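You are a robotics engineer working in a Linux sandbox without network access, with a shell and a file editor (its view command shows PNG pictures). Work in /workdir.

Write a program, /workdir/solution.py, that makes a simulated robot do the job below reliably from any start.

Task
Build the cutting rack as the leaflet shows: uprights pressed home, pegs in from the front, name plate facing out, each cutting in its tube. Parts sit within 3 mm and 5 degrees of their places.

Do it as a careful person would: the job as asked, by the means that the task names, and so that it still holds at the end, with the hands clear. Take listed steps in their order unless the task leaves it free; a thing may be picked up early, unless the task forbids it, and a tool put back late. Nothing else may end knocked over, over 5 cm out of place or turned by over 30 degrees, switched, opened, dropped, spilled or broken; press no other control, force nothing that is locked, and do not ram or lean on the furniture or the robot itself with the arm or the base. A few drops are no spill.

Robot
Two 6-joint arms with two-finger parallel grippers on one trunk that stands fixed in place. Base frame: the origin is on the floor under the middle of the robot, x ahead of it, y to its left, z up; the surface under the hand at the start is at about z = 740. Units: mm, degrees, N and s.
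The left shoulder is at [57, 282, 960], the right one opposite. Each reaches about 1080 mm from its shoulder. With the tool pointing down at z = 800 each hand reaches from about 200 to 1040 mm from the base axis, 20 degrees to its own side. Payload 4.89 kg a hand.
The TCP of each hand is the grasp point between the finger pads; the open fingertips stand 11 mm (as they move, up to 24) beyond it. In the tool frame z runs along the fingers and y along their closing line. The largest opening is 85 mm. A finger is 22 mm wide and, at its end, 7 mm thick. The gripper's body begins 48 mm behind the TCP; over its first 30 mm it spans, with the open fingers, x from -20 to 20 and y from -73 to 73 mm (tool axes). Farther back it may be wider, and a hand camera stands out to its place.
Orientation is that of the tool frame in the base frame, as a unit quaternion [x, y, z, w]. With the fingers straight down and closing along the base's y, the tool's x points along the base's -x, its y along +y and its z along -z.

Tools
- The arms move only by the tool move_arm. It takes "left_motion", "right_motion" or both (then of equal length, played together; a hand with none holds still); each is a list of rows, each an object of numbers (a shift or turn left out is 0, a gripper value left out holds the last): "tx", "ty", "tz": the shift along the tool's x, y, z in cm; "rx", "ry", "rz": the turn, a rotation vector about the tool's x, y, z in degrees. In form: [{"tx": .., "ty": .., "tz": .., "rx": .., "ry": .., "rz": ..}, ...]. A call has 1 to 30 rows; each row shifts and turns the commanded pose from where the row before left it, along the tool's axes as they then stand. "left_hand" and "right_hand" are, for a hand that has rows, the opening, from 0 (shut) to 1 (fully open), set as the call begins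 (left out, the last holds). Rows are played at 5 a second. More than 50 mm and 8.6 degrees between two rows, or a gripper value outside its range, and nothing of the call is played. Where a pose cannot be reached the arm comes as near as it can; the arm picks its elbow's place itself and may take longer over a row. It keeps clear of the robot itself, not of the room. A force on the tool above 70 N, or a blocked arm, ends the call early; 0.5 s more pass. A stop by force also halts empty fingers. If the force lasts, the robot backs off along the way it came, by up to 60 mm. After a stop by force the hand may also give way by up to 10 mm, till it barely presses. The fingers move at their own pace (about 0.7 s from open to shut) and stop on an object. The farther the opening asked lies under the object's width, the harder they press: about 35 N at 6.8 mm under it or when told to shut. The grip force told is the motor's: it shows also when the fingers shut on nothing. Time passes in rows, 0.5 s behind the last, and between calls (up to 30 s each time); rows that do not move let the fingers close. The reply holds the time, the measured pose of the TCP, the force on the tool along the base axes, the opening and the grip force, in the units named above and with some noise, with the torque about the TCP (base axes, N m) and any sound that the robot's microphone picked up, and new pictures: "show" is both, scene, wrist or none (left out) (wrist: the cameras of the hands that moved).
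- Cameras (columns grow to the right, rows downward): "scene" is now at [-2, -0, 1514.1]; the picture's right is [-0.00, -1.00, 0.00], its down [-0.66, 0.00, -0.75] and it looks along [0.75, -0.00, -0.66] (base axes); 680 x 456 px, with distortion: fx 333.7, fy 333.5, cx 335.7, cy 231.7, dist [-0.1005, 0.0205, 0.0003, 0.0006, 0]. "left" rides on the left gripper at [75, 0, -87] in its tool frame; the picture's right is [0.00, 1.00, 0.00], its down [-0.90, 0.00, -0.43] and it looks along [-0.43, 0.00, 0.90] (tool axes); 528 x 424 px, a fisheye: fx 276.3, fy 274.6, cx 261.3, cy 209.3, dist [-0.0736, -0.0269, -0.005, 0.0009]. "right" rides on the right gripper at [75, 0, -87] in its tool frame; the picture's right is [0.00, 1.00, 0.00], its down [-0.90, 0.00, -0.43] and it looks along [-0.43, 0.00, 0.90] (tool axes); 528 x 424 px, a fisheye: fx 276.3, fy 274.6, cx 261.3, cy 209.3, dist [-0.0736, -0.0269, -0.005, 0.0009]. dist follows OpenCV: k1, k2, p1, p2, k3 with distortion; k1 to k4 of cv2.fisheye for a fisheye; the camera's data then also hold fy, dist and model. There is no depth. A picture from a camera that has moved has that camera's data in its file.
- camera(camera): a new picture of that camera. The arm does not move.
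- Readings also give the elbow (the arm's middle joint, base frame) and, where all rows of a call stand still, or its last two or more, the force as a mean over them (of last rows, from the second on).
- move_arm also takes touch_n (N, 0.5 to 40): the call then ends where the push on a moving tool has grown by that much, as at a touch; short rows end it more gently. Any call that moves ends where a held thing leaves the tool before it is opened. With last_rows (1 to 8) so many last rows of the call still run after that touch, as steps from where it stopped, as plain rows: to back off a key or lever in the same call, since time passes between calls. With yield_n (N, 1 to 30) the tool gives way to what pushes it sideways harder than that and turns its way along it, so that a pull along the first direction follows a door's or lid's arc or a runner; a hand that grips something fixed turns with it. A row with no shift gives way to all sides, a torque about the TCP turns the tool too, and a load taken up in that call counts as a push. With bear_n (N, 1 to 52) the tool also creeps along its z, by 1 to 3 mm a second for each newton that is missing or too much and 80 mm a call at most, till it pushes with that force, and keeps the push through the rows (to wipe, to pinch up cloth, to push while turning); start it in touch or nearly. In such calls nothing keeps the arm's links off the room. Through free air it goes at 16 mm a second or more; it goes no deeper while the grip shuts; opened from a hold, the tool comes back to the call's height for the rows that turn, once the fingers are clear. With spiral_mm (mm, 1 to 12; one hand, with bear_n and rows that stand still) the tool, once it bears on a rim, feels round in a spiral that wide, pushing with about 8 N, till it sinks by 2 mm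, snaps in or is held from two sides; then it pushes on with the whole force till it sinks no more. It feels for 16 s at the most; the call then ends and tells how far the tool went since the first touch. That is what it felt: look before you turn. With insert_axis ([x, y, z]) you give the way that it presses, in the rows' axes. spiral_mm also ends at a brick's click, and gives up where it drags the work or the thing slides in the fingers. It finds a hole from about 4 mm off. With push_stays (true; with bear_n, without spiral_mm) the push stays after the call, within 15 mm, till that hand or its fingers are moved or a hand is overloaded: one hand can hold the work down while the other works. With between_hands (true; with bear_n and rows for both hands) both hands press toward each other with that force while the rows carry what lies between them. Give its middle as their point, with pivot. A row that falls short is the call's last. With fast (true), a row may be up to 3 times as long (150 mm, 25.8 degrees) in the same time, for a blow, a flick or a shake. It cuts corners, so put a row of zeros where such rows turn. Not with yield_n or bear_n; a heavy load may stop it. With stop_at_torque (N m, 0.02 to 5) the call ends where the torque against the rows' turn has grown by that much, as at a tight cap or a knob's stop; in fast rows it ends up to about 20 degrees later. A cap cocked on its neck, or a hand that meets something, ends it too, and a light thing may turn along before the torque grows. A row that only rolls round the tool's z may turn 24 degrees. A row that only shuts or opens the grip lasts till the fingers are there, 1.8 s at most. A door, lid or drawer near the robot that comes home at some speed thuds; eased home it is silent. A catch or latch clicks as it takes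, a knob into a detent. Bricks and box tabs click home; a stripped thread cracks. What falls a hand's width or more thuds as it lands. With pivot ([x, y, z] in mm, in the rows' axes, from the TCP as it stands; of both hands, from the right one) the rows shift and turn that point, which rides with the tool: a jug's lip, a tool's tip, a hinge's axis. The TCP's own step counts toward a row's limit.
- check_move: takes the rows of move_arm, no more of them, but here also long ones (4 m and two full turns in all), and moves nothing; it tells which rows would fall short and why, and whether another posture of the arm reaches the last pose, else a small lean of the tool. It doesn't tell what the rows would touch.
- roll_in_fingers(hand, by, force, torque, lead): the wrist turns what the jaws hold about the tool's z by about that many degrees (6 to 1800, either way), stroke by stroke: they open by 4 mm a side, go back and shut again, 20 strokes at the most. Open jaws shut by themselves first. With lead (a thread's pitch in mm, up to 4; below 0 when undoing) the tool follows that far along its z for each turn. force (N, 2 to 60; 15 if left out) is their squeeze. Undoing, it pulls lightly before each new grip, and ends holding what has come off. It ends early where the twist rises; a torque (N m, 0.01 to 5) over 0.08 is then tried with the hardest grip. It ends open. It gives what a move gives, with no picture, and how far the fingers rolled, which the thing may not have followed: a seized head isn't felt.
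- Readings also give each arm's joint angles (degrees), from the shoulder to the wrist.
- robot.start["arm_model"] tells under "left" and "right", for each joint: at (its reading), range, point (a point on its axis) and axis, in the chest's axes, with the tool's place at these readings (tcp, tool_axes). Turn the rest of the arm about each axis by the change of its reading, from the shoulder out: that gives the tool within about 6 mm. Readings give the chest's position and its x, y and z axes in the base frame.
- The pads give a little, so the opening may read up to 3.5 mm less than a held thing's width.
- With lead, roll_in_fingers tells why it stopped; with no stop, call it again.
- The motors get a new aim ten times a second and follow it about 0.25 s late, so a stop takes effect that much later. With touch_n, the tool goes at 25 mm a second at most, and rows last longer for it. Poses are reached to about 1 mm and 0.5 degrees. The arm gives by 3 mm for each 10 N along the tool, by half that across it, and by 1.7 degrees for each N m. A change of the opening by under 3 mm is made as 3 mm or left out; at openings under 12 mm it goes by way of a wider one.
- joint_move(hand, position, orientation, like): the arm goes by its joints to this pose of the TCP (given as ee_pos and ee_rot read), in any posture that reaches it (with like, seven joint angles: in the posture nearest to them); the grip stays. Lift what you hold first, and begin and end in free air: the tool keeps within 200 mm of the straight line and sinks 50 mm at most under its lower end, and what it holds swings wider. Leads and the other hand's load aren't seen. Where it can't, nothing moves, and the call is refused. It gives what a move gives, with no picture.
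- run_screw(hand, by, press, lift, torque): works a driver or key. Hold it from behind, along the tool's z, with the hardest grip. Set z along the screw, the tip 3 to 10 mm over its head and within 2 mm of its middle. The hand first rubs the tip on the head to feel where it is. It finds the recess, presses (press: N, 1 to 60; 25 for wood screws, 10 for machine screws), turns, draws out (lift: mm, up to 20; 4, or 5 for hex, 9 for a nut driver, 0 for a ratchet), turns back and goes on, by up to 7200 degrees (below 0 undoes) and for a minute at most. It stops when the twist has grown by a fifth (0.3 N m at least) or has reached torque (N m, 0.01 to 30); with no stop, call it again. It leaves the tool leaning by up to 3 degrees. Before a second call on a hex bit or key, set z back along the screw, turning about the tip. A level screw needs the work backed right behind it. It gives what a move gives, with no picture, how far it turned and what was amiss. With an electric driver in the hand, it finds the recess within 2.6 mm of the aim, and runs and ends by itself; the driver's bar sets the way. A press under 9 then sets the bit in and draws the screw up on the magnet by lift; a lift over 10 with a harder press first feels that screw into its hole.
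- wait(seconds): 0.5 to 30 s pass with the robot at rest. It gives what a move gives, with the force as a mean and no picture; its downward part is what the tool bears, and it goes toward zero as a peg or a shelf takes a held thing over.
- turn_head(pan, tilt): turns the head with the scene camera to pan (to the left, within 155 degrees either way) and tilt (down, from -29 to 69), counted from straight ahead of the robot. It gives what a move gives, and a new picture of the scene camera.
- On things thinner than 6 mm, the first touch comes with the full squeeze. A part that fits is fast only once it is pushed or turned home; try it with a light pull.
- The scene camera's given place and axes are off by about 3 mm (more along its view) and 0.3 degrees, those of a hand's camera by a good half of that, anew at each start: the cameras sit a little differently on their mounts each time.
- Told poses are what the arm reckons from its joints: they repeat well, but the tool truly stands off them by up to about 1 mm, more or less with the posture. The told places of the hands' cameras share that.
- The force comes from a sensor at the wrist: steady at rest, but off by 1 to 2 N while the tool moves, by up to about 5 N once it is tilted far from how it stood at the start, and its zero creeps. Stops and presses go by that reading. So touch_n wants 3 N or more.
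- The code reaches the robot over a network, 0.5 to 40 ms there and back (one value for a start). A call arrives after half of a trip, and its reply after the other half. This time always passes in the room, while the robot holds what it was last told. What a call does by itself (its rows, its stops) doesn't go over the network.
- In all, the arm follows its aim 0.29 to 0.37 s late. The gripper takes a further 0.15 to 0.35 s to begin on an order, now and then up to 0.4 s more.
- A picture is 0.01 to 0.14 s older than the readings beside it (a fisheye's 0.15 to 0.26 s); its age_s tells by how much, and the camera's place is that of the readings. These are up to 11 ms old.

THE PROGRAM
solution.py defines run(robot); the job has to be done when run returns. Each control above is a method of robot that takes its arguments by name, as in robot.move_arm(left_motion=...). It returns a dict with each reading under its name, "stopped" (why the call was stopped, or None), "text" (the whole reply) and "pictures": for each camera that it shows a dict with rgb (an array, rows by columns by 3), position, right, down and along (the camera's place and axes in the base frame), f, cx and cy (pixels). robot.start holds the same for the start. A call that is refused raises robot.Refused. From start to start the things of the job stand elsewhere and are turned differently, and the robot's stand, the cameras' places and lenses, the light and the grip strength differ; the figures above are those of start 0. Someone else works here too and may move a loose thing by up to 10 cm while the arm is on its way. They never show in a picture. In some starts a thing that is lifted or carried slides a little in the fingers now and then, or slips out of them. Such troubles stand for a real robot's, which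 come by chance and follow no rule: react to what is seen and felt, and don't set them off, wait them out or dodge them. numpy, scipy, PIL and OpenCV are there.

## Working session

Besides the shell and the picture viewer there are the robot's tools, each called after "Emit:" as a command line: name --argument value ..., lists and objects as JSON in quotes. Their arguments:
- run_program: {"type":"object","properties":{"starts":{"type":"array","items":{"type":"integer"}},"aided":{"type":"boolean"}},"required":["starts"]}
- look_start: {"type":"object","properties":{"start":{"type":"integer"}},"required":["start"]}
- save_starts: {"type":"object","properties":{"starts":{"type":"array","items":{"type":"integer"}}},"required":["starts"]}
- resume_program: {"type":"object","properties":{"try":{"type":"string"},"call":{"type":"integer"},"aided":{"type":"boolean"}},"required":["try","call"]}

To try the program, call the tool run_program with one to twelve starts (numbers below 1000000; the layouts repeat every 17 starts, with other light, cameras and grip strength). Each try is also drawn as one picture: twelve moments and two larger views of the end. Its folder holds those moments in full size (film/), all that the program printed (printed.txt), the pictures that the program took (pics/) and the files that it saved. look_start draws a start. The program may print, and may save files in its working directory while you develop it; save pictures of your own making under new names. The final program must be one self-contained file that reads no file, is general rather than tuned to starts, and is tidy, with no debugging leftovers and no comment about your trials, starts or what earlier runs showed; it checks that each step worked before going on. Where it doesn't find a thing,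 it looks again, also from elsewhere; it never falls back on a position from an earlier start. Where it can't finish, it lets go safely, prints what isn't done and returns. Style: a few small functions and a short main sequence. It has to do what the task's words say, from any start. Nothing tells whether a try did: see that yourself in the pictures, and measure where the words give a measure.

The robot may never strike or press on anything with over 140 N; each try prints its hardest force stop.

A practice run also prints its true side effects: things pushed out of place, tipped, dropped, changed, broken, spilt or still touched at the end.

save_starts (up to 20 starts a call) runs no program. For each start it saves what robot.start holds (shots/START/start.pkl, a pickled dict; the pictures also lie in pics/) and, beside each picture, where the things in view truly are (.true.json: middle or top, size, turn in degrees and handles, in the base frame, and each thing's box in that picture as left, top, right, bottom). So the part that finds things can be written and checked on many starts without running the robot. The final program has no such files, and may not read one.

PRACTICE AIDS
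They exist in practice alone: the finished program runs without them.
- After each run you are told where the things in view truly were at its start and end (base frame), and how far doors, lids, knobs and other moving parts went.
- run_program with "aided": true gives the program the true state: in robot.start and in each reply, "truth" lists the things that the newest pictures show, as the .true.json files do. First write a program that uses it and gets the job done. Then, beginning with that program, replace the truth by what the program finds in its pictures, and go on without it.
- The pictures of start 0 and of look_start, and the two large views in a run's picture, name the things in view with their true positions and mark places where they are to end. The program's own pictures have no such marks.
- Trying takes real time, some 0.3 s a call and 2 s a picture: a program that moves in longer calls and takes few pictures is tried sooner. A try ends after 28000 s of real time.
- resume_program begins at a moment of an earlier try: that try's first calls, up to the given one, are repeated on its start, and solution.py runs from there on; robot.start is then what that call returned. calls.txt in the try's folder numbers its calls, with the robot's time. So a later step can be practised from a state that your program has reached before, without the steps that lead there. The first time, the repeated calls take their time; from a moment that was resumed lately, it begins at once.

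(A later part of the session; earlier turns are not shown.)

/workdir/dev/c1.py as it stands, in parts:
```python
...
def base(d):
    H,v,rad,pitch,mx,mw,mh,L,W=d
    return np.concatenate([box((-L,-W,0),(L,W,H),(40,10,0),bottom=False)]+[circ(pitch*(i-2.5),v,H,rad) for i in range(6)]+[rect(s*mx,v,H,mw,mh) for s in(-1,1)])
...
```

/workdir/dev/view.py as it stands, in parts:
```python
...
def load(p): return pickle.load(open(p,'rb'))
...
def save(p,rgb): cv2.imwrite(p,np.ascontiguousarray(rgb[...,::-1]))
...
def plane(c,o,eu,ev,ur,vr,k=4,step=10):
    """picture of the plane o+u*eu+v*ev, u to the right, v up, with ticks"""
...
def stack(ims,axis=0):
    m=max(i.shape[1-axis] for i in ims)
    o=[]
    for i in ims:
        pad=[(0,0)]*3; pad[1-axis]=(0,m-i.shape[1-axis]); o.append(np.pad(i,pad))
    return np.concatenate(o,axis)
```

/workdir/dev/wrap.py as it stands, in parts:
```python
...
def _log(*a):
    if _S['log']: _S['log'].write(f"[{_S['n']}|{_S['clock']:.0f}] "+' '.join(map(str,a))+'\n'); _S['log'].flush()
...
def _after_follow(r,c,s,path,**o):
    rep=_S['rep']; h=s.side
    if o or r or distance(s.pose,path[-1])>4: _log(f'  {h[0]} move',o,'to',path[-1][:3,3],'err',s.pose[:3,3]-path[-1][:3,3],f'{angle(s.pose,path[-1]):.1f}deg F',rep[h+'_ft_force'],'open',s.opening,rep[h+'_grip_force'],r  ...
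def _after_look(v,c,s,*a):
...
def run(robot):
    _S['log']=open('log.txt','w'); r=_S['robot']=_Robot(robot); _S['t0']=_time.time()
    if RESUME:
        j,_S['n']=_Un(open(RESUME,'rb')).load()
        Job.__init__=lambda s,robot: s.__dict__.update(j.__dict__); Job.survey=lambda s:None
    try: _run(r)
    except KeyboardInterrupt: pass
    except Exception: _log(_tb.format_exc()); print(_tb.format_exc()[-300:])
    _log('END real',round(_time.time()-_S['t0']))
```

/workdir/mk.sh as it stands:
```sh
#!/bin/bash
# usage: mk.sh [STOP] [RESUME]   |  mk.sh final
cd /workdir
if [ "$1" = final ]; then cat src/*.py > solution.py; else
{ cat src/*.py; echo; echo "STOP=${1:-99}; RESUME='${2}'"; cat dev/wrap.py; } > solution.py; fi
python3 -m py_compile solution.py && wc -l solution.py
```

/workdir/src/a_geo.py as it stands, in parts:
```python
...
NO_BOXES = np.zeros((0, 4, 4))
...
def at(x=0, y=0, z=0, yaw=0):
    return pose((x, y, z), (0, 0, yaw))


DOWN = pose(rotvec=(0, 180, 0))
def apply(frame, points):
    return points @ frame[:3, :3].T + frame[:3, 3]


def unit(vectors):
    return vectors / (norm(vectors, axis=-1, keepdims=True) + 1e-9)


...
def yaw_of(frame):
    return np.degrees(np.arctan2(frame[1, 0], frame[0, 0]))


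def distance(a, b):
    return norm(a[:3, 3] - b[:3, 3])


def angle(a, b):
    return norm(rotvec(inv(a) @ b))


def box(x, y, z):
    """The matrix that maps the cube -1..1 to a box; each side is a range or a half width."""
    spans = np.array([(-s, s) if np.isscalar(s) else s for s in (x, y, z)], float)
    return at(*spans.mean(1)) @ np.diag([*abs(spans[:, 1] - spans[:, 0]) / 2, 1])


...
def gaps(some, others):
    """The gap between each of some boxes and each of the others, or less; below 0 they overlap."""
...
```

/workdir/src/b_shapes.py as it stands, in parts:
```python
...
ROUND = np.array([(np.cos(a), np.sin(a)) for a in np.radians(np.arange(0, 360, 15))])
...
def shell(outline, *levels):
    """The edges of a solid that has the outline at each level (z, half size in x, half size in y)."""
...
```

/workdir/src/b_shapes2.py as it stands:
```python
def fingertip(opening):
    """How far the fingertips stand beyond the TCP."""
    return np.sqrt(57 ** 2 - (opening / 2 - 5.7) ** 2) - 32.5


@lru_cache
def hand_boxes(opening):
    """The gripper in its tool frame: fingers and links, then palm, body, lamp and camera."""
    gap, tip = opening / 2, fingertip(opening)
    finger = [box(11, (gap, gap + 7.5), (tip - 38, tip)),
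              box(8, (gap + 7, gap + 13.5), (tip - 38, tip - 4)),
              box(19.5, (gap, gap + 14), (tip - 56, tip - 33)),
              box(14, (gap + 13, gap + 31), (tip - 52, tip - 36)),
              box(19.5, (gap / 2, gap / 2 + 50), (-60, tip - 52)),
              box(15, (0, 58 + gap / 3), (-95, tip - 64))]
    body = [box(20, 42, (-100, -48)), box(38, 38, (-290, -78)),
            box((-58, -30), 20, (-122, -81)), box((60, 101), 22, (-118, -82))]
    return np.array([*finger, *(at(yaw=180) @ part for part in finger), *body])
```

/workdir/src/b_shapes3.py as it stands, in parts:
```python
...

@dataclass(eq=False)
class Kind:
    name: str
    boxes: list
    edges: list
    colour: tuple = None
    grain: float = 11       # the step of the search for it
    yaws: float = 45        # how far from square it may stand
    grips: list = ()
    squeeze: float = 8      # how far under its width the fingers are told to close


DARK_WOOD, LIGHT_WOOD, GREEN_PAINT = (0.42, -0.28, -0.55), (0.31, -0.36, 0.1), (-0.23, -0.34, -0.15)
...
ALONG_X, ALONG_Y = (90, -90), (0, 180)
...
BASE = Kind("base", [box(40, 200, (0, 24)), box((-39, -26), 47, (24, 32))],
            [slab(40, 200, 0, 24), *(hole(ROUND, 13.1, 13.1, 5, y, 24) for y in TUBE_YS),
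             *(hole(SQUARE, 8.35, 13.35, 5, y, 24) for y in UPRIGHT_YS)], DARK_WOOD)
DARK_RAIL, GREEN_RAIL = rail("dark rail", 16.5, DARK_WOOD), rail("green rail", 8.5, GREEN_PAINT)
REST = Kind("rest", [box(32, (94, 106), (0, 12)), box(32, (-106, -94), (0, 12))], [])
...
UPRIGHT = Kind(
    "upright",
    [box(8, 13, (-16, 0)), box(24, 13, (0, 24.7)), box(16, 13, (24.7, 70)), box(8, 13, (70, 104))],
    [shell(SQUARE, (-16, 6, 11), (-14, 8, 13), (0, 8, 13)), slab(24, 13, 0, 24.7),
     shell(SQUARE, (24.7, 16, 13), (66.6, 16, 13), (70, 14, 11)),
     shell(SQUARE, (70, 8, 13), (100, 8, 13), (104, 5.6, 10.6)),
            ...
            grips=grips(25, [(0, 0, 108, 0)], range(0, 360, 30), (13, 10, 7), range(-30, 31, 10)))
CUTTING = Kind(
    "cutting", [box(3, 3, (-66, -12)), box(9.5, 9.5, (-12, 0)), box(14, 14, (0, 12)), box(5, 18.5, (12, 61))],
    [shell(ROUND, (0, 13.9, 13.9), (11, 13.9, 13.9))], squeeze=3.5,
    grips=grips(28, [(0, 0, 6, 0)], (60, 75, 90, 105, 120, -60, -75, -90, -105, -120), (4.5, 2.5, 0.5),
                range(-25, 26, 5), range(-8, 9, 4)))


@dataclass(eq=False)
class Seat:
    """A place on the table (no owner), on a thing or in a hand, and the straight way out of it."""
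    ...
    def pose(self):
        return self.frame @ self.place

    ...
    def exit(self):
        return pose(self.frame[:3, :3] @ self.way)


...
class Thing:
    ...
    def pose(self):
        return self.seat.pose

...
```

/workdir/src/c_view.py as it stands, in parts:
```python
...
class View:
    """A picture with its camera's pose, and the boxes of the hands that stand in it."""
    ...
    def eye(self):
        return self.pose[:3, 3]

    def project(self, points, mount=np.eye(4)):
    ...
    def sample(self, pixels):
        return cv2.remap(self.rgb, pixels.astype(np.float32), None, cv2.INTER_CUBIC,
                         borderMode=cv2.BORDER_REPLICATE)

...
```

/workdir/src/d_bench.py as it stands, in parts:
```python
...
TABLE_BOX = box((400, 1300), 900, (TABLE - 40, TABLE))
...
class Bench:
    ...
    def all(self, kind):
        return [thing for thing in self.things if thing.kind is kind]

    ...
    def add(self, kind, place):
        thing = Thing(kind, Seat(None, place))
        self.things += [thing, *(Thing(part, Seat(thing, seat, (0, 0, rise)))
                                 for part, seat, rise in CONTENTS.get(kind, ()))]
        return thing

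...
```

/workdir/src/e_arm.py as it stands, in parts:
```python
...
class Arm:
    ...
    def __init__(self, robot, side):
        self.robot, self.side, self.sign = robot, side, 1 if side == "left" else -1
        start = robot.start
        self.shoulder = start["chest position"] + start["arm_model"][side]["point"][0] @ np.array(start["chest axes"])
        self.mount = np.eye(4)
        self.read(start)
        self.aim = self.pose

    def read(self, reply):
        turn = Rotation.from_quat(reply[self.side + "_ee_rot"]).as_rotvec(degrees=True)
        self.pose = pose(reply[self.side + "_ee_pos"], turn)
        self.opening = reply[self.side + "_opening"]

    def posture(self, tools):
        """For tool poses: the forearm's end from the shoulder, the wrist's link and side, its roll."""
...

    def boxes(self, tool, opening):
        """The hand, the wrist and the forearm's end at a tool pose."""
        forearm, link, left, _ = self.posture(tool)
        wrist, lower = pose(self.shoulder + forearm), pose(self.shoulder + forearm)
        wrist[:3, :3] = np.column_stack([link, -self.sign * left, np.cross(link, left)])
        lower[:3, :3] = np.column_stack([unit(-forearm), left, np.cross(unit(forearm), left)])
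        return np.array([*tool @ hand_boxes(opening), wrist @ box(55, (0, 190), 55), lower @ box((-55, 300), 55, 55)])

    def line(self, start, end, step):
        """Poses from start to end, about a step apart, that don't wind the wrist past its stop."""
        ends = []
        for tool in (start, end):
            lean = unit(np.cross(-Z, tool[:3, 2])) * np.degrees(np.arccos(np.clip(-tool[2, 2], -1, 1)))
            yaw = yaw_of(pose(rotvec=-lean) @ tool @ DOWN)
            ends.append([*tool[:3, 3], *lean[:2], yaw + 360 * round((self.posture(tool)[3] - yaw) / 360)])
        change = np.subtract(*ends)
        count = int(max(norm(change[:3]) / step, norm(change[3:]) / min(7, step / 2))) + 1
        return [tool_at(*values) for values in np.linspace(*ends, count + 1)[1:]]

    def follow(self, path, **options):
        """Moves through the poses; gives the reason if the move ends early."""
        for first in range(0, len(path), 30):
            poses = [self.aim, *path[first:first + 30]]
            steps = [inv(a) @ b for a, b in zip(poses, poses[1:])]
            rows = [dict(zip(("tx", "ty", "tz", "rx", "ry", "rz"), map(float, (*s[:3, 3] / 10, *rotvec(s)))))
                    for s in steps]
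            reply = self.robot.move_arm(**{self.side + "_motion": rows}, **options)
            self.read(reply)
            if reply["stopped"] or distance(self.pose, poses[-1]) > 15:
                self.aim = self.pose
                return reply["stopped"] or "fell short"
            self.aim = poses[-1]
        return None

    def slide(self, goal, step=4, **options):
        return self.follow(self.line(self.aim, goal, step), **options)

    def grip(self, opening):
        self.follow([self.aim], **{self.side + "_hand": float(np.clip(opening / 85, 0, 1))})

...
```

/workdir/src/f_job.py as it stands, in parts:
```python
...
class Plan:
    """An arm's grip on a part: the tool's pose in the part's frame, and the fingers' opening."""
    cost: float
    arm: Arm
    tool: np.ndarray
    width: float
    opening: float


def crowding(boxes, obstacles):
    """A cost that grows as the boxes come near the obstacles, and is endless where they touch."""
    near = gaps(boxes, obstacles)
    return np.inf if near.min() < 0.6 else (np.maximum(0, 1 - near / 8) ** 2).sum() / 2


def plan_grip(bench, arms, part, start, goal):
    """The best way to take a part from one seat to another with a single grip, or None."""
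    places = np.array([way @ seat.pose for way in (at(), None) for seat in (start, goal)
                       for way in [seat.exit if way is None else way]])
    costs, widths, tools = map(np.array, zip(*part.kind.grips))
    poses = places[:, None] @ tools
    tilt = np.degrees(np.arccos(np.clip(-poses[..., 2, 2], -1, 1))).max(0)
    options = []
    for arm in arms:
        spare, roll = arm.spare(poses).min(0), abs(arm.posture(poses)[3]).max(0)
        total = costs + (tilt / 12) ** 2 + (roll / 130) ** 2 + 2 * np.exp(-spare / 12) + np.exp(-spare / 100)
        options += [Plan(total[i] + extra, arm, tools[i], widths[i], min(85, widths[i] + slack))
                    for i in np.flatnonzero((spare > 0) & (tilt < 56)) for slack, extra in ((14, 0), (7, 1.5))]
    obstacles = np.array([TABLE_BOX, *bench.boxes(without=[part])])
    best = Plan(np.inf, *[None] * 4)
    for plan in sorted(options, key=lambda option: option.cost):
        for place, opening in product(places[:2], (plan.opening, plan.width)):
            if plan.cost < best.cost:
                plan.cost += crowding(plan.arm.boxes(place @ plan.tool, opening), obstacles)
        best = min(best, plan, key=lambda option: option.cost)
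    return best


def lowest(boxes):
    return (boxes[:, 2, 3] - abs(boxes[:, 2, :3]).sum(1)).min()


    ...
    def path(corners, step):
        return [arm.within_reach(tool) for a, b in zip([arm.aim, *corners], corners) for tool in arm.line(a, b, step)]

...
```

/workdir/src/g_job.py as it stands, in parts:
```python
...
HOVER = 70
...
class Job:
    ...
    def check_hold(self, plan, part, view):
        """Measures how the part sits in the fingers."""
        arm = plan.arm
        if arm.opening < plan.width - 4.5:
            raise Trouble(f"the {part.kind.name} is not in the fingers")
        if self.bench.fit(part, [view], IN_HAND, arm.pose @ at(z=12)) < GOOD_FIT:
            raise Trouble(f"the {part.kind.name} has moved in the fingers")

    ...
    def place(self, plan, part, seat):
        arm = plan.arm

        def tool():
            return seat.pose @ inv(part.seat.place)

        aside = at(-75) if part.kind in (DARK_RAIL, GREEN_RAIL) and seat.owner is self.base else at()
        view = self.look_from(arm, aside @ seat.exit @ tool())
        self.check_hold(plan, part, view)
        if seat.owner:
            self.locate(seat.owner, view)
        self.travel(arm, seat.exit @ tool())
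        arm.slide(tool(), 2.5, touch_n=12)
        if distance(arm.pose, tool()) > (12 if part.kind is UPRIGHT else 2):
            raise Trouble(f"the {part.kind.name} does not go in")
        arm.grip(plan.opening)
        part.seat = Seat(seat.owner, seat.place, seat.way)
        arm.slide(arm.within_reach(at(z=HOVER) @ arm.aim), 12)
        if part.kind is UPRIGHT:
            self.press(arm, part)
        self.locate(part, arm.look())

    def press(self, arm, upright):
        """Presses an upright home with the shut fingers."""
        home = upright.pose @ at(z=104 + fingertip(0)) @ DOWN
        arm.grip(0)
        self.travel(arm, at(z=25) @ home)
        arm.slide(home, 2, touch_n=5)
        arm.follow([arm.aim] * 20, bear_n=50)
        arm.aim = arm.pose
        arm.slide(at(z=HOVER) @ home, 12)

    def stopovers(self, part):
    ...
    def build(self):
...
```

```bash
cd /workdir && ls runs; ls runs/007_start0/pics runs/007_start0 | head -60 | tr '\n' ' '; cat dev/view.py | head -40
```

```text
002_start1
003_start0
004_start0
005_start0
006_start0
006_start1
006_start2
006_start3
006_start4
006_start5
006_start6
006_start7
006_start8
007_start0
008_start0
009_start0
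runs/007_start0: calls.txt cut_a.pkl cut_at.pkl cut_b.pkl cut_back.pkl cut_c.pkl cut_d.pkl cut_held.pkl cut_pre.pkl empty.pkl film film.png log.txt pics printed.txt solution.py tube_a.pkl tube_at.pkl tube_b.pkl tube_back.pkl tube_c.pkl tube_d.pkl tube_held.pkl tube_pre.pkl upL0.pkl upL1.pkl upL2.pkl up_a.pkl up_at.pkl up_b.pkl up_back.pkl up_c.pkl up_d.pkl up_held.pkl up_pre.pkl  runs/007_start0/pics: 000_left.json 000_left.png 000_right.json 000_right.png 000_scene.json 000_scene.png 006_left.json 006_left.png 009_left.json 009_left.png 014_left.json 014_left.png 020_right.json 020_right.png 026_left.json 026_left.png 030_left.json 030_left.png 042_left.json 042_left.png 046_right.json 046_right.png import sys; sys.path.insert(0,'/workdir/dev')
from base import *
def load(p): return pickle.load(open(p,'rb'))
def pin(c,f=600,w=1200,h=900,flip=True,dv=0):
    s=-1 if flip else 1
    r,d,a=c['right']*s,c['down']*s,c['along']
    return warp(c,c['position']+a*f-r*w/2-d*(h/2+dv),r,d,w,h)
def save(p,rgb): cv2.imwrite(p,np.ascontiguousarray(rgb[...,::-1]))
def big(c,k=2.5,flip=True):
    im=c['rgb'][::-1,::-1] if flip else c['rgb']
    return cv2.resize(np.ascontiguousarray(im),None,fx=k,fy=k,interpolation=cv2.INTER_CUBIC)
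def plane(c,o,eu,ev,ur,vr,k=4,step=10):
    """picture of the plane o+u*eu+v*ev, u to the right, v up, with ticks"""
    eu=np.array(eu,float);ev=np.array(ev,float);o=np.array(o,float)
    nu,nv=int((ur[1]-ur[0])*k),int((vr[1]-vr[0])*k)
    im=warp(c,o+eu*ur[0]+ev*vr[1],eu/k,-ev/k,nu,nv).copy()
    for u in range(int(np.ceil(ur[0]/step))*step,int(ur[1]),step):
        for v in range(int(np.ceil(vr[0]/step))*step,int(vr[1]),step):
            cv2.circle(im,(int((u-ur[0])*k),int((vr[1]-v)*k)),1,(0,255,255),-1)
        if u%(2*step)==0: cv2.putText(im,str(u),(int((u-ur[0])*k)-8,12),0,0.4,(255,0,255),1)
    for v in range(int(np.ceil(vr[0]/step))*step,int(vr[1]),step):
        if v%(2*step)==0: cv2.putText(im,str(v),(2,int((vr[1]-v)*k)+4),0,0.4,(255,0,255),1)
    return im
def topv(c,x,y,z,yaw,ur,vr,k=4,step=10):
    R=Rz(yaw); return plane(c,[x,y,z],R[:,0],R[:,1],ur,vr,k,step)
def stack(ims,axis=0):
    m=max(i.shape[1-axis] for i in ims)
    o=[]
    for i in ims:
        pad=[(0,0)]*3; pad[1-axis]=(0,m-i.shape[1-axis]); o.append(np.pad(i,pad))
    return np.concatenate(o,axis)
```

```bash
cd /workdir && cat > dev/v1.py <<'E'
from lib import *
ims=[]
for n in 'cut_a cut_b cut_c cut_d cut_pre cut_held'.split():
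    c=load(f'/workdir/runs/007_start0/{n}.pkl'); im=c['rgb'][::-1,::-1]; ims.append(cv2.resize(np.ascontiguousarray(im),None,fx=1.0,fy=1.0))
save('/workdir/tmp/a.png',stack([stack(ims[:3],1),stack(ims[3:],1)]))
E
cd dev && python3 v1.py
```

```text
(no output)
```

View /workdir/tmp/a.png

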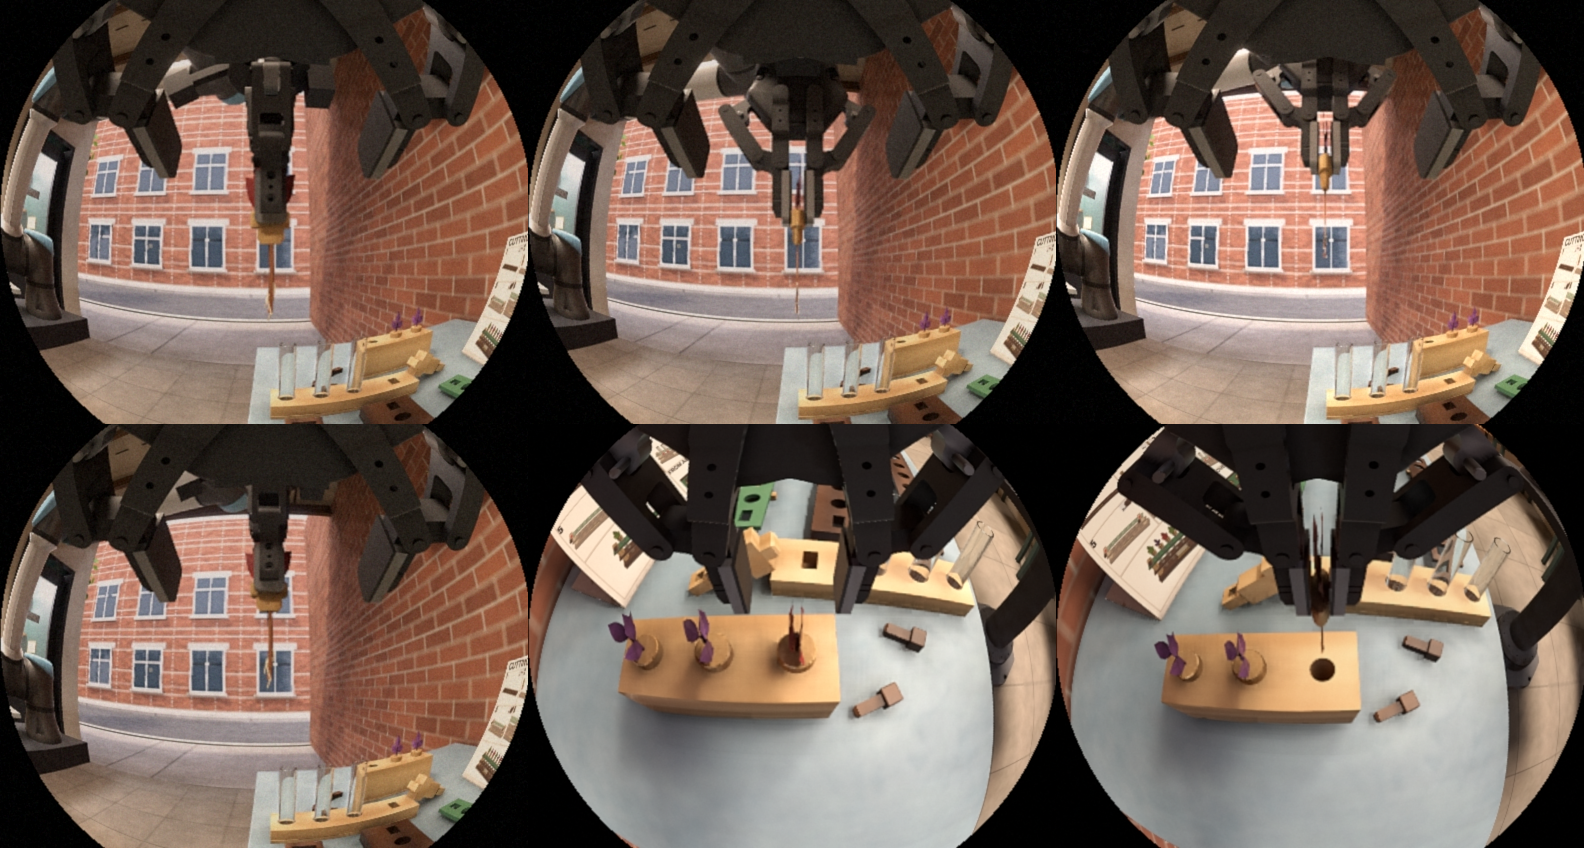

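```bash
cd /workdir && cat > dev/v1.py <<'E'
from lib import *
ims=[]
for n,P,yaw in (('cut_pre',(956.5,452.4),5.5),('cut_pre',(1016.3,458),5.5),('cut_held',(1016.3,458),5.5)):
    c=load(f'/workdir/runs/007_start0/{n}.pkl'); R=at(yaw=yaw)
    ims.append(V.plane(c,[*P,815],R[:3,1],[0,0,1],(-30,30),(-5,70),6))
def lv(p):
    d=load(p); d['lens']['rgb']=cv2.imdecode(d['lens']['rgb'],1); v=View(d['lens'],np.eye(4),d['hands']); v.pose=d['pose']; return v
def rect(v,F,ur,vr,k=6):
    u,w=np.meshgrid(np.arange(*ur,1/k),np.arange(*vr,1/k)[::-1]); P=apply(F,np.dstack([0*u,u,w])); im=v.sample(v.project(P)).clip(0,255).astype(np.uint8)
    for a in range(-20,30,10):
        for b in range(0,70,10): cv2.circle(im,(int((a-ur[0])*k),int((vr[1]-b)*k)),1,(0,255,255),-1)
    return im
for vid in (72,76):
    v=lv(f'/workdir/runs/009_start0/v{vid}.pkl'); print(v.eye)
for vid,x in ((40,60),(40,0),(37,0)):
    v=lv(f'/workdir/runs/009_start0/v{vid}.pkl'); print(v.eye)
    ims.append(rect(v,at(875.7,-346.4,740,-17.08)@at(x,0,75),(-30,30),(-5,70)))
save('/workdir/tmp/a.png',stack([stack(ims[:3],1),stack(ims[3:],1)]))
E
cd dev && python3 v1.py
```

```text
[ 840.28 -213.59 1004.9 ]
[ 840.38 -212.89  936.1 ]
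[ 647.52 -321.44 1134.3 ]
[ 647.52 -321.44 1134.3 ]
[ 647.13  -51.34 1134.3 ]
```

View /workdir/tmp/a.png

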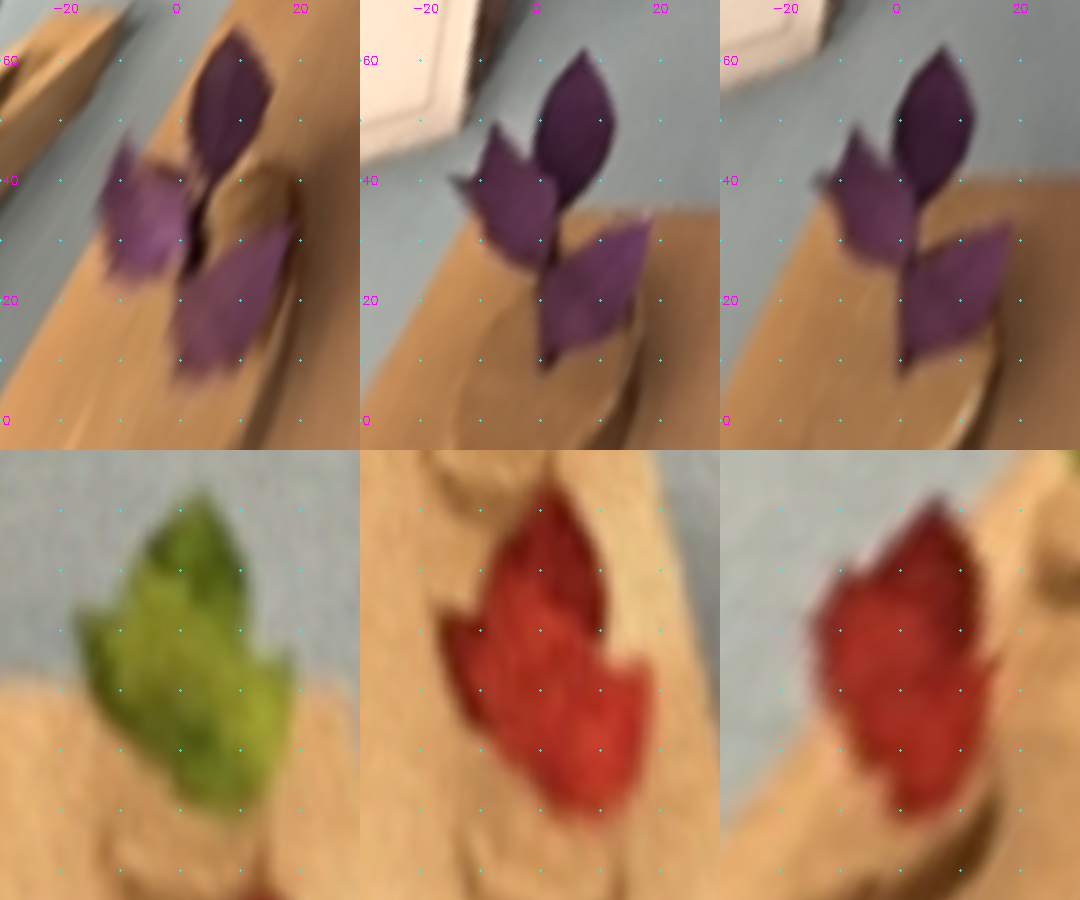

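```bash
cd /workdir && python3 - <<'E'
import re
def sub(f,a,b,n=1):
    s=open(f).read(); assert a in s,(f,a); open(f,'w').write(s.replace(a,b) if n==0 else s.replace(a,b,n))
e='src/e_arm.py'
sub(e,"        self.read(start)\n        self.aim = self.pose\n","        self.read(start)\n")
sub(e,"""            poses = [self.aim, *path[first:first + 30]]
""","""            poses = [self.pose, *path[first:first + 30]]
""")
sub(e,"""                self.aim = self.pose
                return reply["stopped"] or "fell short"
            self.aim = poses[-1]
""","""                return reply["stopped"] or "fell short"
""")
sub(e,"self.aim","self.pose",0)
s=open(e).read()
a=s.index("    def boxes(self, tool, opening):"); b=s.index("    def line(")
s=s[:a]+'''    def boxes(self, tools, opening):
        """The hand, the wrist and the forearm's end at tool poses."""
        forearm, link, left, _ = self.posture(tools)
        frames = np.zeros((2, *tools.shape))
        frames[..., 3, 3] = 1
        for frame, (x, y) in zip(frames, ((link, -self.sign * left), (unit(-forearm), left))):
            frame[..., :3, :] = np.stack([x, y, np.cross(x, y), self.shoulder + forearm], -1)
        parts = [tools @ part for part in hand_boxes(opening)]
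        return np.stack([*parts, frames[0] @ box(55, (0, 190), 55), frames[1] @ box((-55, 300), 55, 55)], -3)

'''+s[b:]
open(e,'w').write(s)

h='src/b_shapes2.py'
sub(h,"box(19.5, (gap / 2, gap / 2 + 50), (-60, tip - 52)),\n              box(15, (0, 58 + gap / 3), (-95, tip - 64))]",
      "box(19.5, (0.85 * gap, gap + 34), (tip - 66, tip - 52)),\n              box(19.5, (0, 58 + gap / 3), (-95, tip - 66))]")

k='src/b_shapes3.py'
sub(k,"    squeeze: float = 8      # how far under its width the fingers are told to close\n",
      "    squeeze: float = 8      # how far under its width the fingers are told to close\n    tender: slice = slice(0)    # the boxes that the fingers must keep off\n")
s=open(k).read(); a=s.index("CUTTING = Kind("); b=s.index("@dataclass(eq=False)\nclass Seat")
s=s[:a]+'''CUTTING = Kind(
    "cutting", [box(3, 3, (-66, -12)), box(9.5, 9.5, (-12, 0)), box(14, 14, (0, 11)),
                box(3, 18.5, (15, 44)), box(3, 12, (44, 54)), box(3, 7, (54, 62))],
    [shell(ROUND, (0, 13.9, 13.9), (11, 13.9, 13.9))], squeeze=3.5, tender=slice(3, None),
    grips=grips(28, [(0, 0, 6, 0)], [side + turn for side in ALONG_X for turn in range(-30, 31, 10)],
                (4.5, 2, 0), (0, 7, -7, 14, -14, 22, -22, 30, -30, 38, -38), range(-8, 9, 4)))


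'''+s[b:]
open(k,'w').write(s)

f='src/f_job.py'
s=open(f).read(); a=s.index("def crowding("); b=s.index("def lowest(")
s=s[:a]+'''def crowding(boxes, obstacles):
    """For each row of boxes a cost that grows as they near the obstacles; endless where they touch."""
    near = gaps(boxes.reshape(-1, 4, 4), obstacles).reshape(len(boxes), -1)
    return np.where(near.min(1) < 0.6, np.inf, (np.maximum(0, 1 - near / 8) ** 2).sum(1) / 2)


def plan_grip(bench, arms, part, start, goal):
    """The best way to take a part from one seat to another with a single grip."""
    costs, widths, tools = map(np.array, zip(*part.kind.grips))
    poses = np.array([start.pose, goal.pose, start.exit @ start.pose, goal.exit @ goal.pose])[:, None] @ tools
    tilt = np.degrees(np.arccos(np.clip(-poses[..., 2, 2], -1, 1))).max(0)
    obstacles = [np.array([TABLE_BOX, *bench.boxes(without=[part]), *(seat.pose @ b for b in part.kind.boxes[part.kind.tender])])
                 for seat in (start, goal)]
    best = Plan(np.inf)
    for arm, width, (slack, extra) in product(arms, set(widths), ((14, 0), (7, 1.5))):
        spare, roll = arm.spare(poses).min(0), abs(arm.posture(poses)[3]).max(0)
        total = costs + extra + (tilt / 12) ** 2 + (roll / 130) ** 2 + 2 * np.exp(-spare / 12) + np.exp(-spare / 100)
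        total[(spare < 0) | (tilt > 56) | (widths != width)] = np.inf
        for batch in np.array_split(np.argsort(total), len(total) // 40 + 1):
            for opening, end in product((width, min(85, width + slack)), (0, 1)):
                batch = batch[total[batch] < best.cost]
                if len(batch):
                    total[batch] += crowding(arm.boxes(poses[end, batch], opening), obstacles[end])
            for i in batch:
                if total[i] < best.cost:
                    best = Plan(total[i], arm, tools[i], width, opening)
    return best


'''+s[b:]
s=s.replace('''    arm: Arm
    tool: np.ndarray
    width: float
    opening: float
''','''    arm: Arm = None
    tool: np.ndarray = None
    width: float = 0
    opening: float = 0
''').replace("arm.aim","arm.pose")
open(f,'w').write(s)

g='src/g_job.py'
sub(g,"        arm.aim = arm.pose\n","        arm.slide(at(z=HOVER) @ home, 12)\n")
sub(g,"arm.aim","arm.pose",0)
sub(g,"arm.slide(tool(), 2.5, touch_n=12)","arm.slide(pose(-unit(seat.exit[:3, 3])) @ tool(), 2.5, touch_n=10)")
sub(g,"(12 if part.kind is UPRIGHT else 2)","(12 if part.kind is UPRIGHT else 2.8)")
sub('dev/wrap.py',"""    if o or r or distance(s.pose,path[-1])>4: _log(f'  {h[0]} move',o,'to',path[-1][:3,3],'err',s.pose[:3,3]-path[-1][:3,3],f'{angle(s.pose,path[-1]):.1f}deg F',rep[h+'_ft_force'],'open',s.opening,rep[h+'_grip_force'],r or '')""",
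"""    if h+'_hand' in o: _log(f"  {h[0]} grip {o[h+'_hand']*85:.1f} ->",s.opening,rep[h+'_grip_force'],'F',rep[h+'_ft_force'],r or '')
    elif o or r or distance(s.pose,path[-1])>4: _log(f'  {h[0]} move',*(f'{k}={v}' for k,v in o.items()),'err',s.pose[:3,3]-path[-1][:3,3],f'{angle(s.pose,path[-1]):.1f}deg F',rep[h+'_ft_force'],s.opening,r or '')""")
sub('dev/wrap.py',"print(_tb.format_exc()[-300:])","print(_tb.format_exc().split(chr(10))[-2])")
E
cat > dev/t2.py <<'E'
from lib import *
import time
class R: start=load('/workdir/shots/0/start.pkl')
K={k.name:k for k in list(globals().values()) if isinstance(k,Kind)}
def txt(p,part):
    T=part.pose@p.tool; return f'{p.arm.side[0]} c{p.cost:.1f} o{p.opening:.0f} z{np.round(T[:2,2],2).tolist()} y{yaw_of(T@DOWN):.0f}'
only=os.environ.get('ONLY','')
for s in map(int,sys.argv[1:]):
    j=Job(R); t0=time.time()
    for n,T in load(f'/workdir/tmp/lay{s}.pkl'): j.bench.add(K[n],T)
    j.base=j.bench.all(BASE)[0]
    for k in (DARK_RAIL,GREEN_RAIL): j.bench.add(REST,j.bench.all(k)[0].pose@at(z=-12))
    for c,p in zip(sorted(j.bench.all(CUTTING),key=lambda t:(t.pose[1,3]<j.base.pose[1,3],t.pose[0,3])),['coleus','inch plant','inch plant','pothos','coleus','pothos']): c.plant=p
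    def pick(p,part):
        if only in part.kind.name: print('  ',part.plant or part.kind.name,part.pose[:2,3].round(),txt(p,part),end=' ')
    def place(p,part,seat):
        part.seat=seat
        if only in part.kind.name: print('->',(inv(j.base.pose)@seat.pose)[:2,3].round(),round(time.time()-t0))
    j.pick,j.place=pick,place; print('start',s,j.base.pose[:2,3])
    try: j.build()
    except Trouble as e: print('   !!',e)
E
export OMP_NUM_THREADS=1 OPENBLAS_NUM_THREADS=1; cd dev; ONLY=cut python3 t2.py 0 6 8; cd ..; ./mk.sh 7 /workdir/runs/009_start0/ck2.pkl
```

```text
start 0 [846.56  56.39]
   pothos [ 818. -329.] r c5.5 o42 z[0.15, 0.19] y53 -> [  5. -26.] 2
   pothos [850.  30.] l c3.7 o42 z[0.02, -0.12] y-83 -> [  5. 130.] 2
   coleus [ 875. -346.] r c3.7 o42 z[0.0, 0.0] y73 -> [   5. -130.] 2
   inch plant [956. 452.] l c7.2 o35 z[0.07, 0.01] y-84 -> [ 5. 78.] 4
   !! there is no way to grip the cutting
start 6 [875.36  95.77]
   pothos [ 794. -254.] r c9.0 o42 z[0.2, 0.32] y57 -> [  5. -26.] 2
   pothos [880.  70.] l c4.7 o42 z[0.02, -0.12] y-81 -> [  5. 130.] 2
   coleus [ 852. -267.] r c5.6 o42 z[0.13, 0.2] y57 -> [   5. -130.] 3
   inch plant [984. 477.] l c8.5 o35 z[0.13, 0.21] y59 -> [ 5. 78.] 4
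   inch plant [928. 499.] l c10.5 o35 z[-0.03, -0.25] y68 -> [  5. -78.] 5
   coleus [872. 521.] l c4.1 o42 z[-0.02, -0.12] y79 -> [ 5. 26.] 5
   !! there is no way to grip the cutting
start 8 [865.88 -14.24]
   pothos [ 878. -355.] r c11.0 o42 z[0.25, 0.28] y49 -> [  5. 130.] 2
   coleus [ 937. -367.] r c3.9 o42 z[0.07, -0.01] y79 -> [   5. -130.] 2
   inch plant [891. 397.] l c6.7 o42 z[0.07, -0.1] y-55 -> [ 5. 78.] 4
   inch plant [940. 431.] l c9.3 o42 z[0.31, -0.22] y-35 -> [  5. -78.] 4
   coleus [842. 362.] l c6.0 o42 z[0.17, -0.17] y-45 -> [ 5. 26.] 5
   pothos [ 996. -378.] r c9.0 o42 z[0.15, 0.2] y70 -> [  5. -26.] 5
1029 solution.py
```

Emit:
resume_program --try "009_start0" --call 94

```text
start 0: the program ran to its end; ended at 301 s after 75 calls; force stops 0; side effects: none; picture: runs/010_start0/film.png
truly, at the start (base frame, mm): rack base middle [846.0, 56.0, 756.0], turned -93.0 degrees; locking peg middle [785.0, 388.0, 749.0], turned -108.0 degrees; locking peg middle [818.0, 463.0, 749.0], turned -63.0 degrees; dark rail middle [720.0, 54.0, 756.0], turned -93.0 degrees; green rail middle [988.0, 46.0, 756.0], turned -90.0 degrees; rooting tube middle [752.0, 315.0, 808.0], turned -90.0 degrees; pothos cutting middle [818.0, -329.0, 812.0], turned -107.0 degrees; rooting tube middle [807.0, 315.0, 808.0], turned -90.0 degrees; inch plant cutting middle [1016.0, 458.0, 812.0], turned -85.0 degrees; rooting tube middle [862.0, 316.0, 808.0], turned -90.0 degrees; coleus cutting middle [897.0, 447.0, 812.0], turned -85.0 degrees; rooting tube middle [745.0, -208.0, 808.0], turned -94.0 degrees; pothos cutting middle [933.0, -364.0, 812.0], turned -107.0 degrees; rooting tube middle [800.0, -212.0, 808.0], turned -94.0 degrees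; inch plant cutting middle [956.0, 452.0, 812.0], turned -85.0 degrees; rooting tube middle [854.0, -216.0, 808.0], turned -94.0 degrees
truly, at the end (base frame, mm): rack base middle [846.0, 56.0, 756.0], turned -93.0 degrees; locking peg middle [785.0, 388.0, 749.0], turned -108.0 degrees; locking peg middle [818.0, 463.0, 749.0], turned -63.0 degrees; dark rail middle [851.0, 56.0, 793.0], turned -93.0 degrees; green rail middle [851.0, 55.0, 838.0], turned -93.0 degrees; rooting tube middle [752.0, 315.0, 808.0], turned -90.0 degrees; pothos cutting middle [818.0, -329.0, 812.0], turned -107.0 degrees; rooting tube middle [807.0, 315.0, 808.0], turned -90.0 degrees; inch plant cutting middle [1016.0, 458.0, 812.0], turned -85.0 degrees; rooting tube middle [862.0, 316.0, 808.0], turned -90.0 degrees; coleus cutting middle [897.0, 447.0, 812.0], turned -85.0 degrees; rooting tube middle [744.0, -208.0, 808.0], turned -94.0 degrees; pothos cutting middle [933.0, -364.0, 812.0], turned -107.0 degrees; rooting tube middle [799.0, -212.0, 808.0], turned -94.0 degrees; inch plant cutting middle [956.0, 452.0, 812.0], turned -85.0 degrees; rooting tube middle [854.0, -216.0, 808.0], turned -94.0 degrees
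<run_path>.Trouble: the peg is not where it was
```

```bash
cd /workdir && grep -v '^  ' runs/010_start0/log.txt | cut -c1-170
```

```text
[94|0] === STEP 2 dark rail (resume call 94) real 0
[94|0] PICK dark rail  [720.1  53.6 752. ] left cost 1.3 w 52 o 66 at [-0.   0.  16.8] z [-0.0, -0.0, -1.0] yaw -93 spare 163
[97|189]   l grip 66.0 -> 66.0 0.1 F [0.4, -0.3, 0.3] 
[99|190]   fit0 v99 dark rail sup 0.92 d -0.2 -0.1 0.0 / 0.00 0.00 -0.03  at 719.9 53.5 -2.59
[101|195]   l move touch_n=6 err [ 0.5 -0.8  0. ] 0.4deg F [0.4, -0.2, -0.3] 66.0 
[103|196]   fit1 v103 dark rail sup 0.78 d 0.5 0.0 0.0 / 0.00 0.00 0.02  at 720.4 53.5 -2.57
[104|198]   l grip 44.0 -> 52.0 34.5 F [-0.5, -0.2, 1.6] 
[105|200]   l move touch_n=25 err [-0.6  0.3 -0.6] 0.2deg F [0.3, -0.3, -1.9] 52.0 
[107|201]   fit2 v107 dark rail HELD sup 0.74 d 0.6 0.2 -0.3 / 0.01 -0.47 0.18
[107|201] PLACE dark rail [851.5  56.  788.7]
[110|205]   fit3 v110 dark rail HELD sup 0.68 d -0.3 -0.0 0.3 / -0.02 0.18 -0.09
[110|205]   fit4 v110 base sup 0.92 d -0.5 -0.3 0.0 / 0.00 0.00 -0.02  at 846.0 56.0 -2.56
[113|215]   l move touch_n=10 err [0.  0.4 1.7] 0.5deg F [-0.1, 3.5, 3.0] 52.0 
[114|217]   l grip 66.0 -> 66.0 0.1 F [0.5, -0.4, -0.1] 
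[117|219]   fit5 v117 base sup 0.88 d 0.0 -0.6 0.0 / 0.00 0.00 -0.01  at 846.1 55.4 -2.57
[117|219]   fit6 v117 dark rail sup 0.93 d 0.1 0.2 0.5 / -0.03 -0.08 -0.00
[117|219] === STEP 3 green rail (resume call 117) real 51
[117|219] PICK green rail  [988.2  45.5 752. ] left cost 14.1 w 52 o 66 at [ -2.3 127.6  18.4] z [0.15, -0.17, -0.97] yaw 88 spare 4
[120|228]   l grip 66.0 -> 66.0 0.1 F [1.2, -0.3, 0.4] 
[122|229]   fit7 v122 green rail sup 0.97 d -0.4 0.5 0.0 / 0.00 0.00 0.02  at 987.8 46.0 -0.06
[124|234]   l move touch_n=6 err [0.5 0.7 0.1] 0.3deg F [1.2, -0.6, 0.4] 66.0 
[126|235]   fit8 v126 green rail sup 0.95 d -0.5 -0.1 0.0 / 0.00 0.00 -0.00  at 987.3 46.0 -0.06
[127|237]   l grip 44.0 -> 52.8 34.4 F [0.9, -0.7, 0.7] 
[128|239]   l move touch_n=25 err [ 0.5  0.  -0.6] 0.3deg F [0.9, 0.0, -1.4] 52.8 
[130|240]   fit9 v130 green rail HELD sup 0.87 d 0.0 0.9 -0.5 / -0.13 -0.09 0.26
[130|240] PLACE green rail [720.1  53.6 752. ]
[133|246]   fit10 v133 green rail HELD sup 0.97 d 0.3 0.2 0.2 / 0.06 -0.08 -0.11
[135|250]   l move touch_n=10 err [-0.3 -0.3  1.5] 0.5deg F [0.0, 0.6, 3.3] 52.8 
[136|251]   l grip 66.0 -> 66.8 0.1 F [0.8, -0.3, 0.6] 
[139|254]   fit11 v139 green rail sup 0.99 d -0.4 -0.1 0.0 / 0.00 0.00 -0.18  at 719.8 53.5 -2.74
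[139|254] PICK green rail  [719.8  53.5 752. ] left cost 1.3 w 52 o 66 at [-0.   0.  16.8] z [-0.0, -0.0, -1.0] yaw -93 spare 163
[142|263]   l grip 66.0 -> 66.8 0.0 F [0.1, -0.2, 0.1] 
[144|264]   fit12 v144 green rail sup 0.96 d 0.1 -0.5 0.0 / 0.00 0.00 -0.10  at 719.8 53.0 -2.84
[146|269]   l move touch_n=6 err [-0.4 -0.  -0.1] 0.2deg F [0.3, -0.3, -0.1] 66.8 
[148|270]   fit13 v148 green rail sup 0.86 d 0.1 -0.2 0.0 / 0.00 0.00 0.07  at 719.9 52.9 -2.77
[149|272]   l grip 44.0 -> 52.0 34.6 F [0.2, -0.6, -0.1] 
[150|274]   l move touch_n=25 err [-0.2  0.4 -1. ] 0.0deg F [-0.1, -0.4, -1.7] 52.0 
[152|275]   fit14 v152 green rail HELD sup 0.88 d 0.2 0.1 -0.3 / -0.08 -0.01 0.04
[152|275] PLACE green rail [851.1  55.2 834. ]
[155|279]   fit15 v155 green rail HELD sup 0.86 d 0.5 0.4 -0.1 / -0.07 -0.11 0.06
[155|279]   fit16 v155 base sup 0.78 d 0.1 0.2 0.0 / 0.00 0.00 -0.09  at 846.2 55.6 -2.66
[157|284]   l move touch_n=10 err [0.1 0.4 1.8] 0.2deg F [0.1, 1.5, 2.9] 52.0 
[158|286]   l grip 66.0 -> 66.0 0.0 F [0.6, -0.7, -0.3] 
[161|288]   fit17 v161 base sup 0.90 d -0.2 0.3 0.0 / 0.00 0.00 0.19  at 846.0 55.8 -2.47
[161|288]   fit18 v161 green rail sup 0.88 d -0.0 0.1 0.2 / 0.04 -0.03 0.01
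[161|288] === STEP 4 peg (resume call 161) real 130
[161|288] PICK peg  [782.9 388.1 740. ] left cost 5.8 w 48 o 62 at [ 6.  0. 23.] z [-0.0, -0.0, -1.0] yaw -107 spare 189
[163|294]   l grip 62.0 -> 62.0 0.0 F [0.7, -0.8, -0.2] 
[165|295]   search peg True 780.1 388.9 740.0 / 0.00 0.00 -16.58
[167|300]   l move touch_n=6 err [ 0.3  0.3 -0.3] 0.3deg F [0.8, -0.3, -0.6] 62.0 
[169|301]   search peg False 780.1 388.9 740.0 / 0.00 0.00 -16.58
[169|301] TROUBLE in locate : the peg is not where it was
[169|301] Traceback (most recent call last):
<run_path>.Trouble: the peg is not where it was

[169|301] END real 143
```

```bash
cd /workdir && cat >> dev/lib.py <<'E'
def lv(p):
    d=load(p); d['lens']['rgb']=cv2.imdecode(d['lens']['rgb'],1); v=View(d['lens'],np.eye(4),d['hands']); v.pose=d['pose']; return v
KINDS={k.name:k for k in list(globals().values()) if isinstance(k,Kind)}
class Un(pickle.Unpickler):
    def persistent_load(s,i): return KINDS[i[1]] if i[0]=='kind' else globals()[i[1]] if i[0]=='class' else None
def ul(p): return Un(open(p,'rb')).load()
def top(v,area,k=1.0,z=740):
    x,y=np.meshgrid(np.arange(area[1][0],area[0][0],-1/k),np.arange(area[1][1],area[0][1],-1/k),indexing='ij')
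    return v.sample(v.project(np.dstack([x,y,0*x+z]))).clip(0,255).astype(np.uint8)
E
cat > dev/v1.py <<'E'
from lib import *
ims=[]
for s in (0,3,5,8,11,14):
    c=load(f'/workdir/shots/{s}/start.pkl')['pictures']['scene']; v=View(c,np.eye(4),NO_BOXES); k=.3
    im=top(v,((350,-900),(1350,900)),k).copy()
    cv2.rectangle(im,(int((900-650)*k),int((1350-1120)*k)),(int((900+650)*k),int((1350-540)*k)),(255,255,0),1); ims.append(im)
save('/workdir/tmp/a.png',stack([stack(ims[:2],1),stack(ims[2:4],1),stack(ims[4:],1)]))
E
cd dev && python3 v1.py
```

```text
(no output)
```

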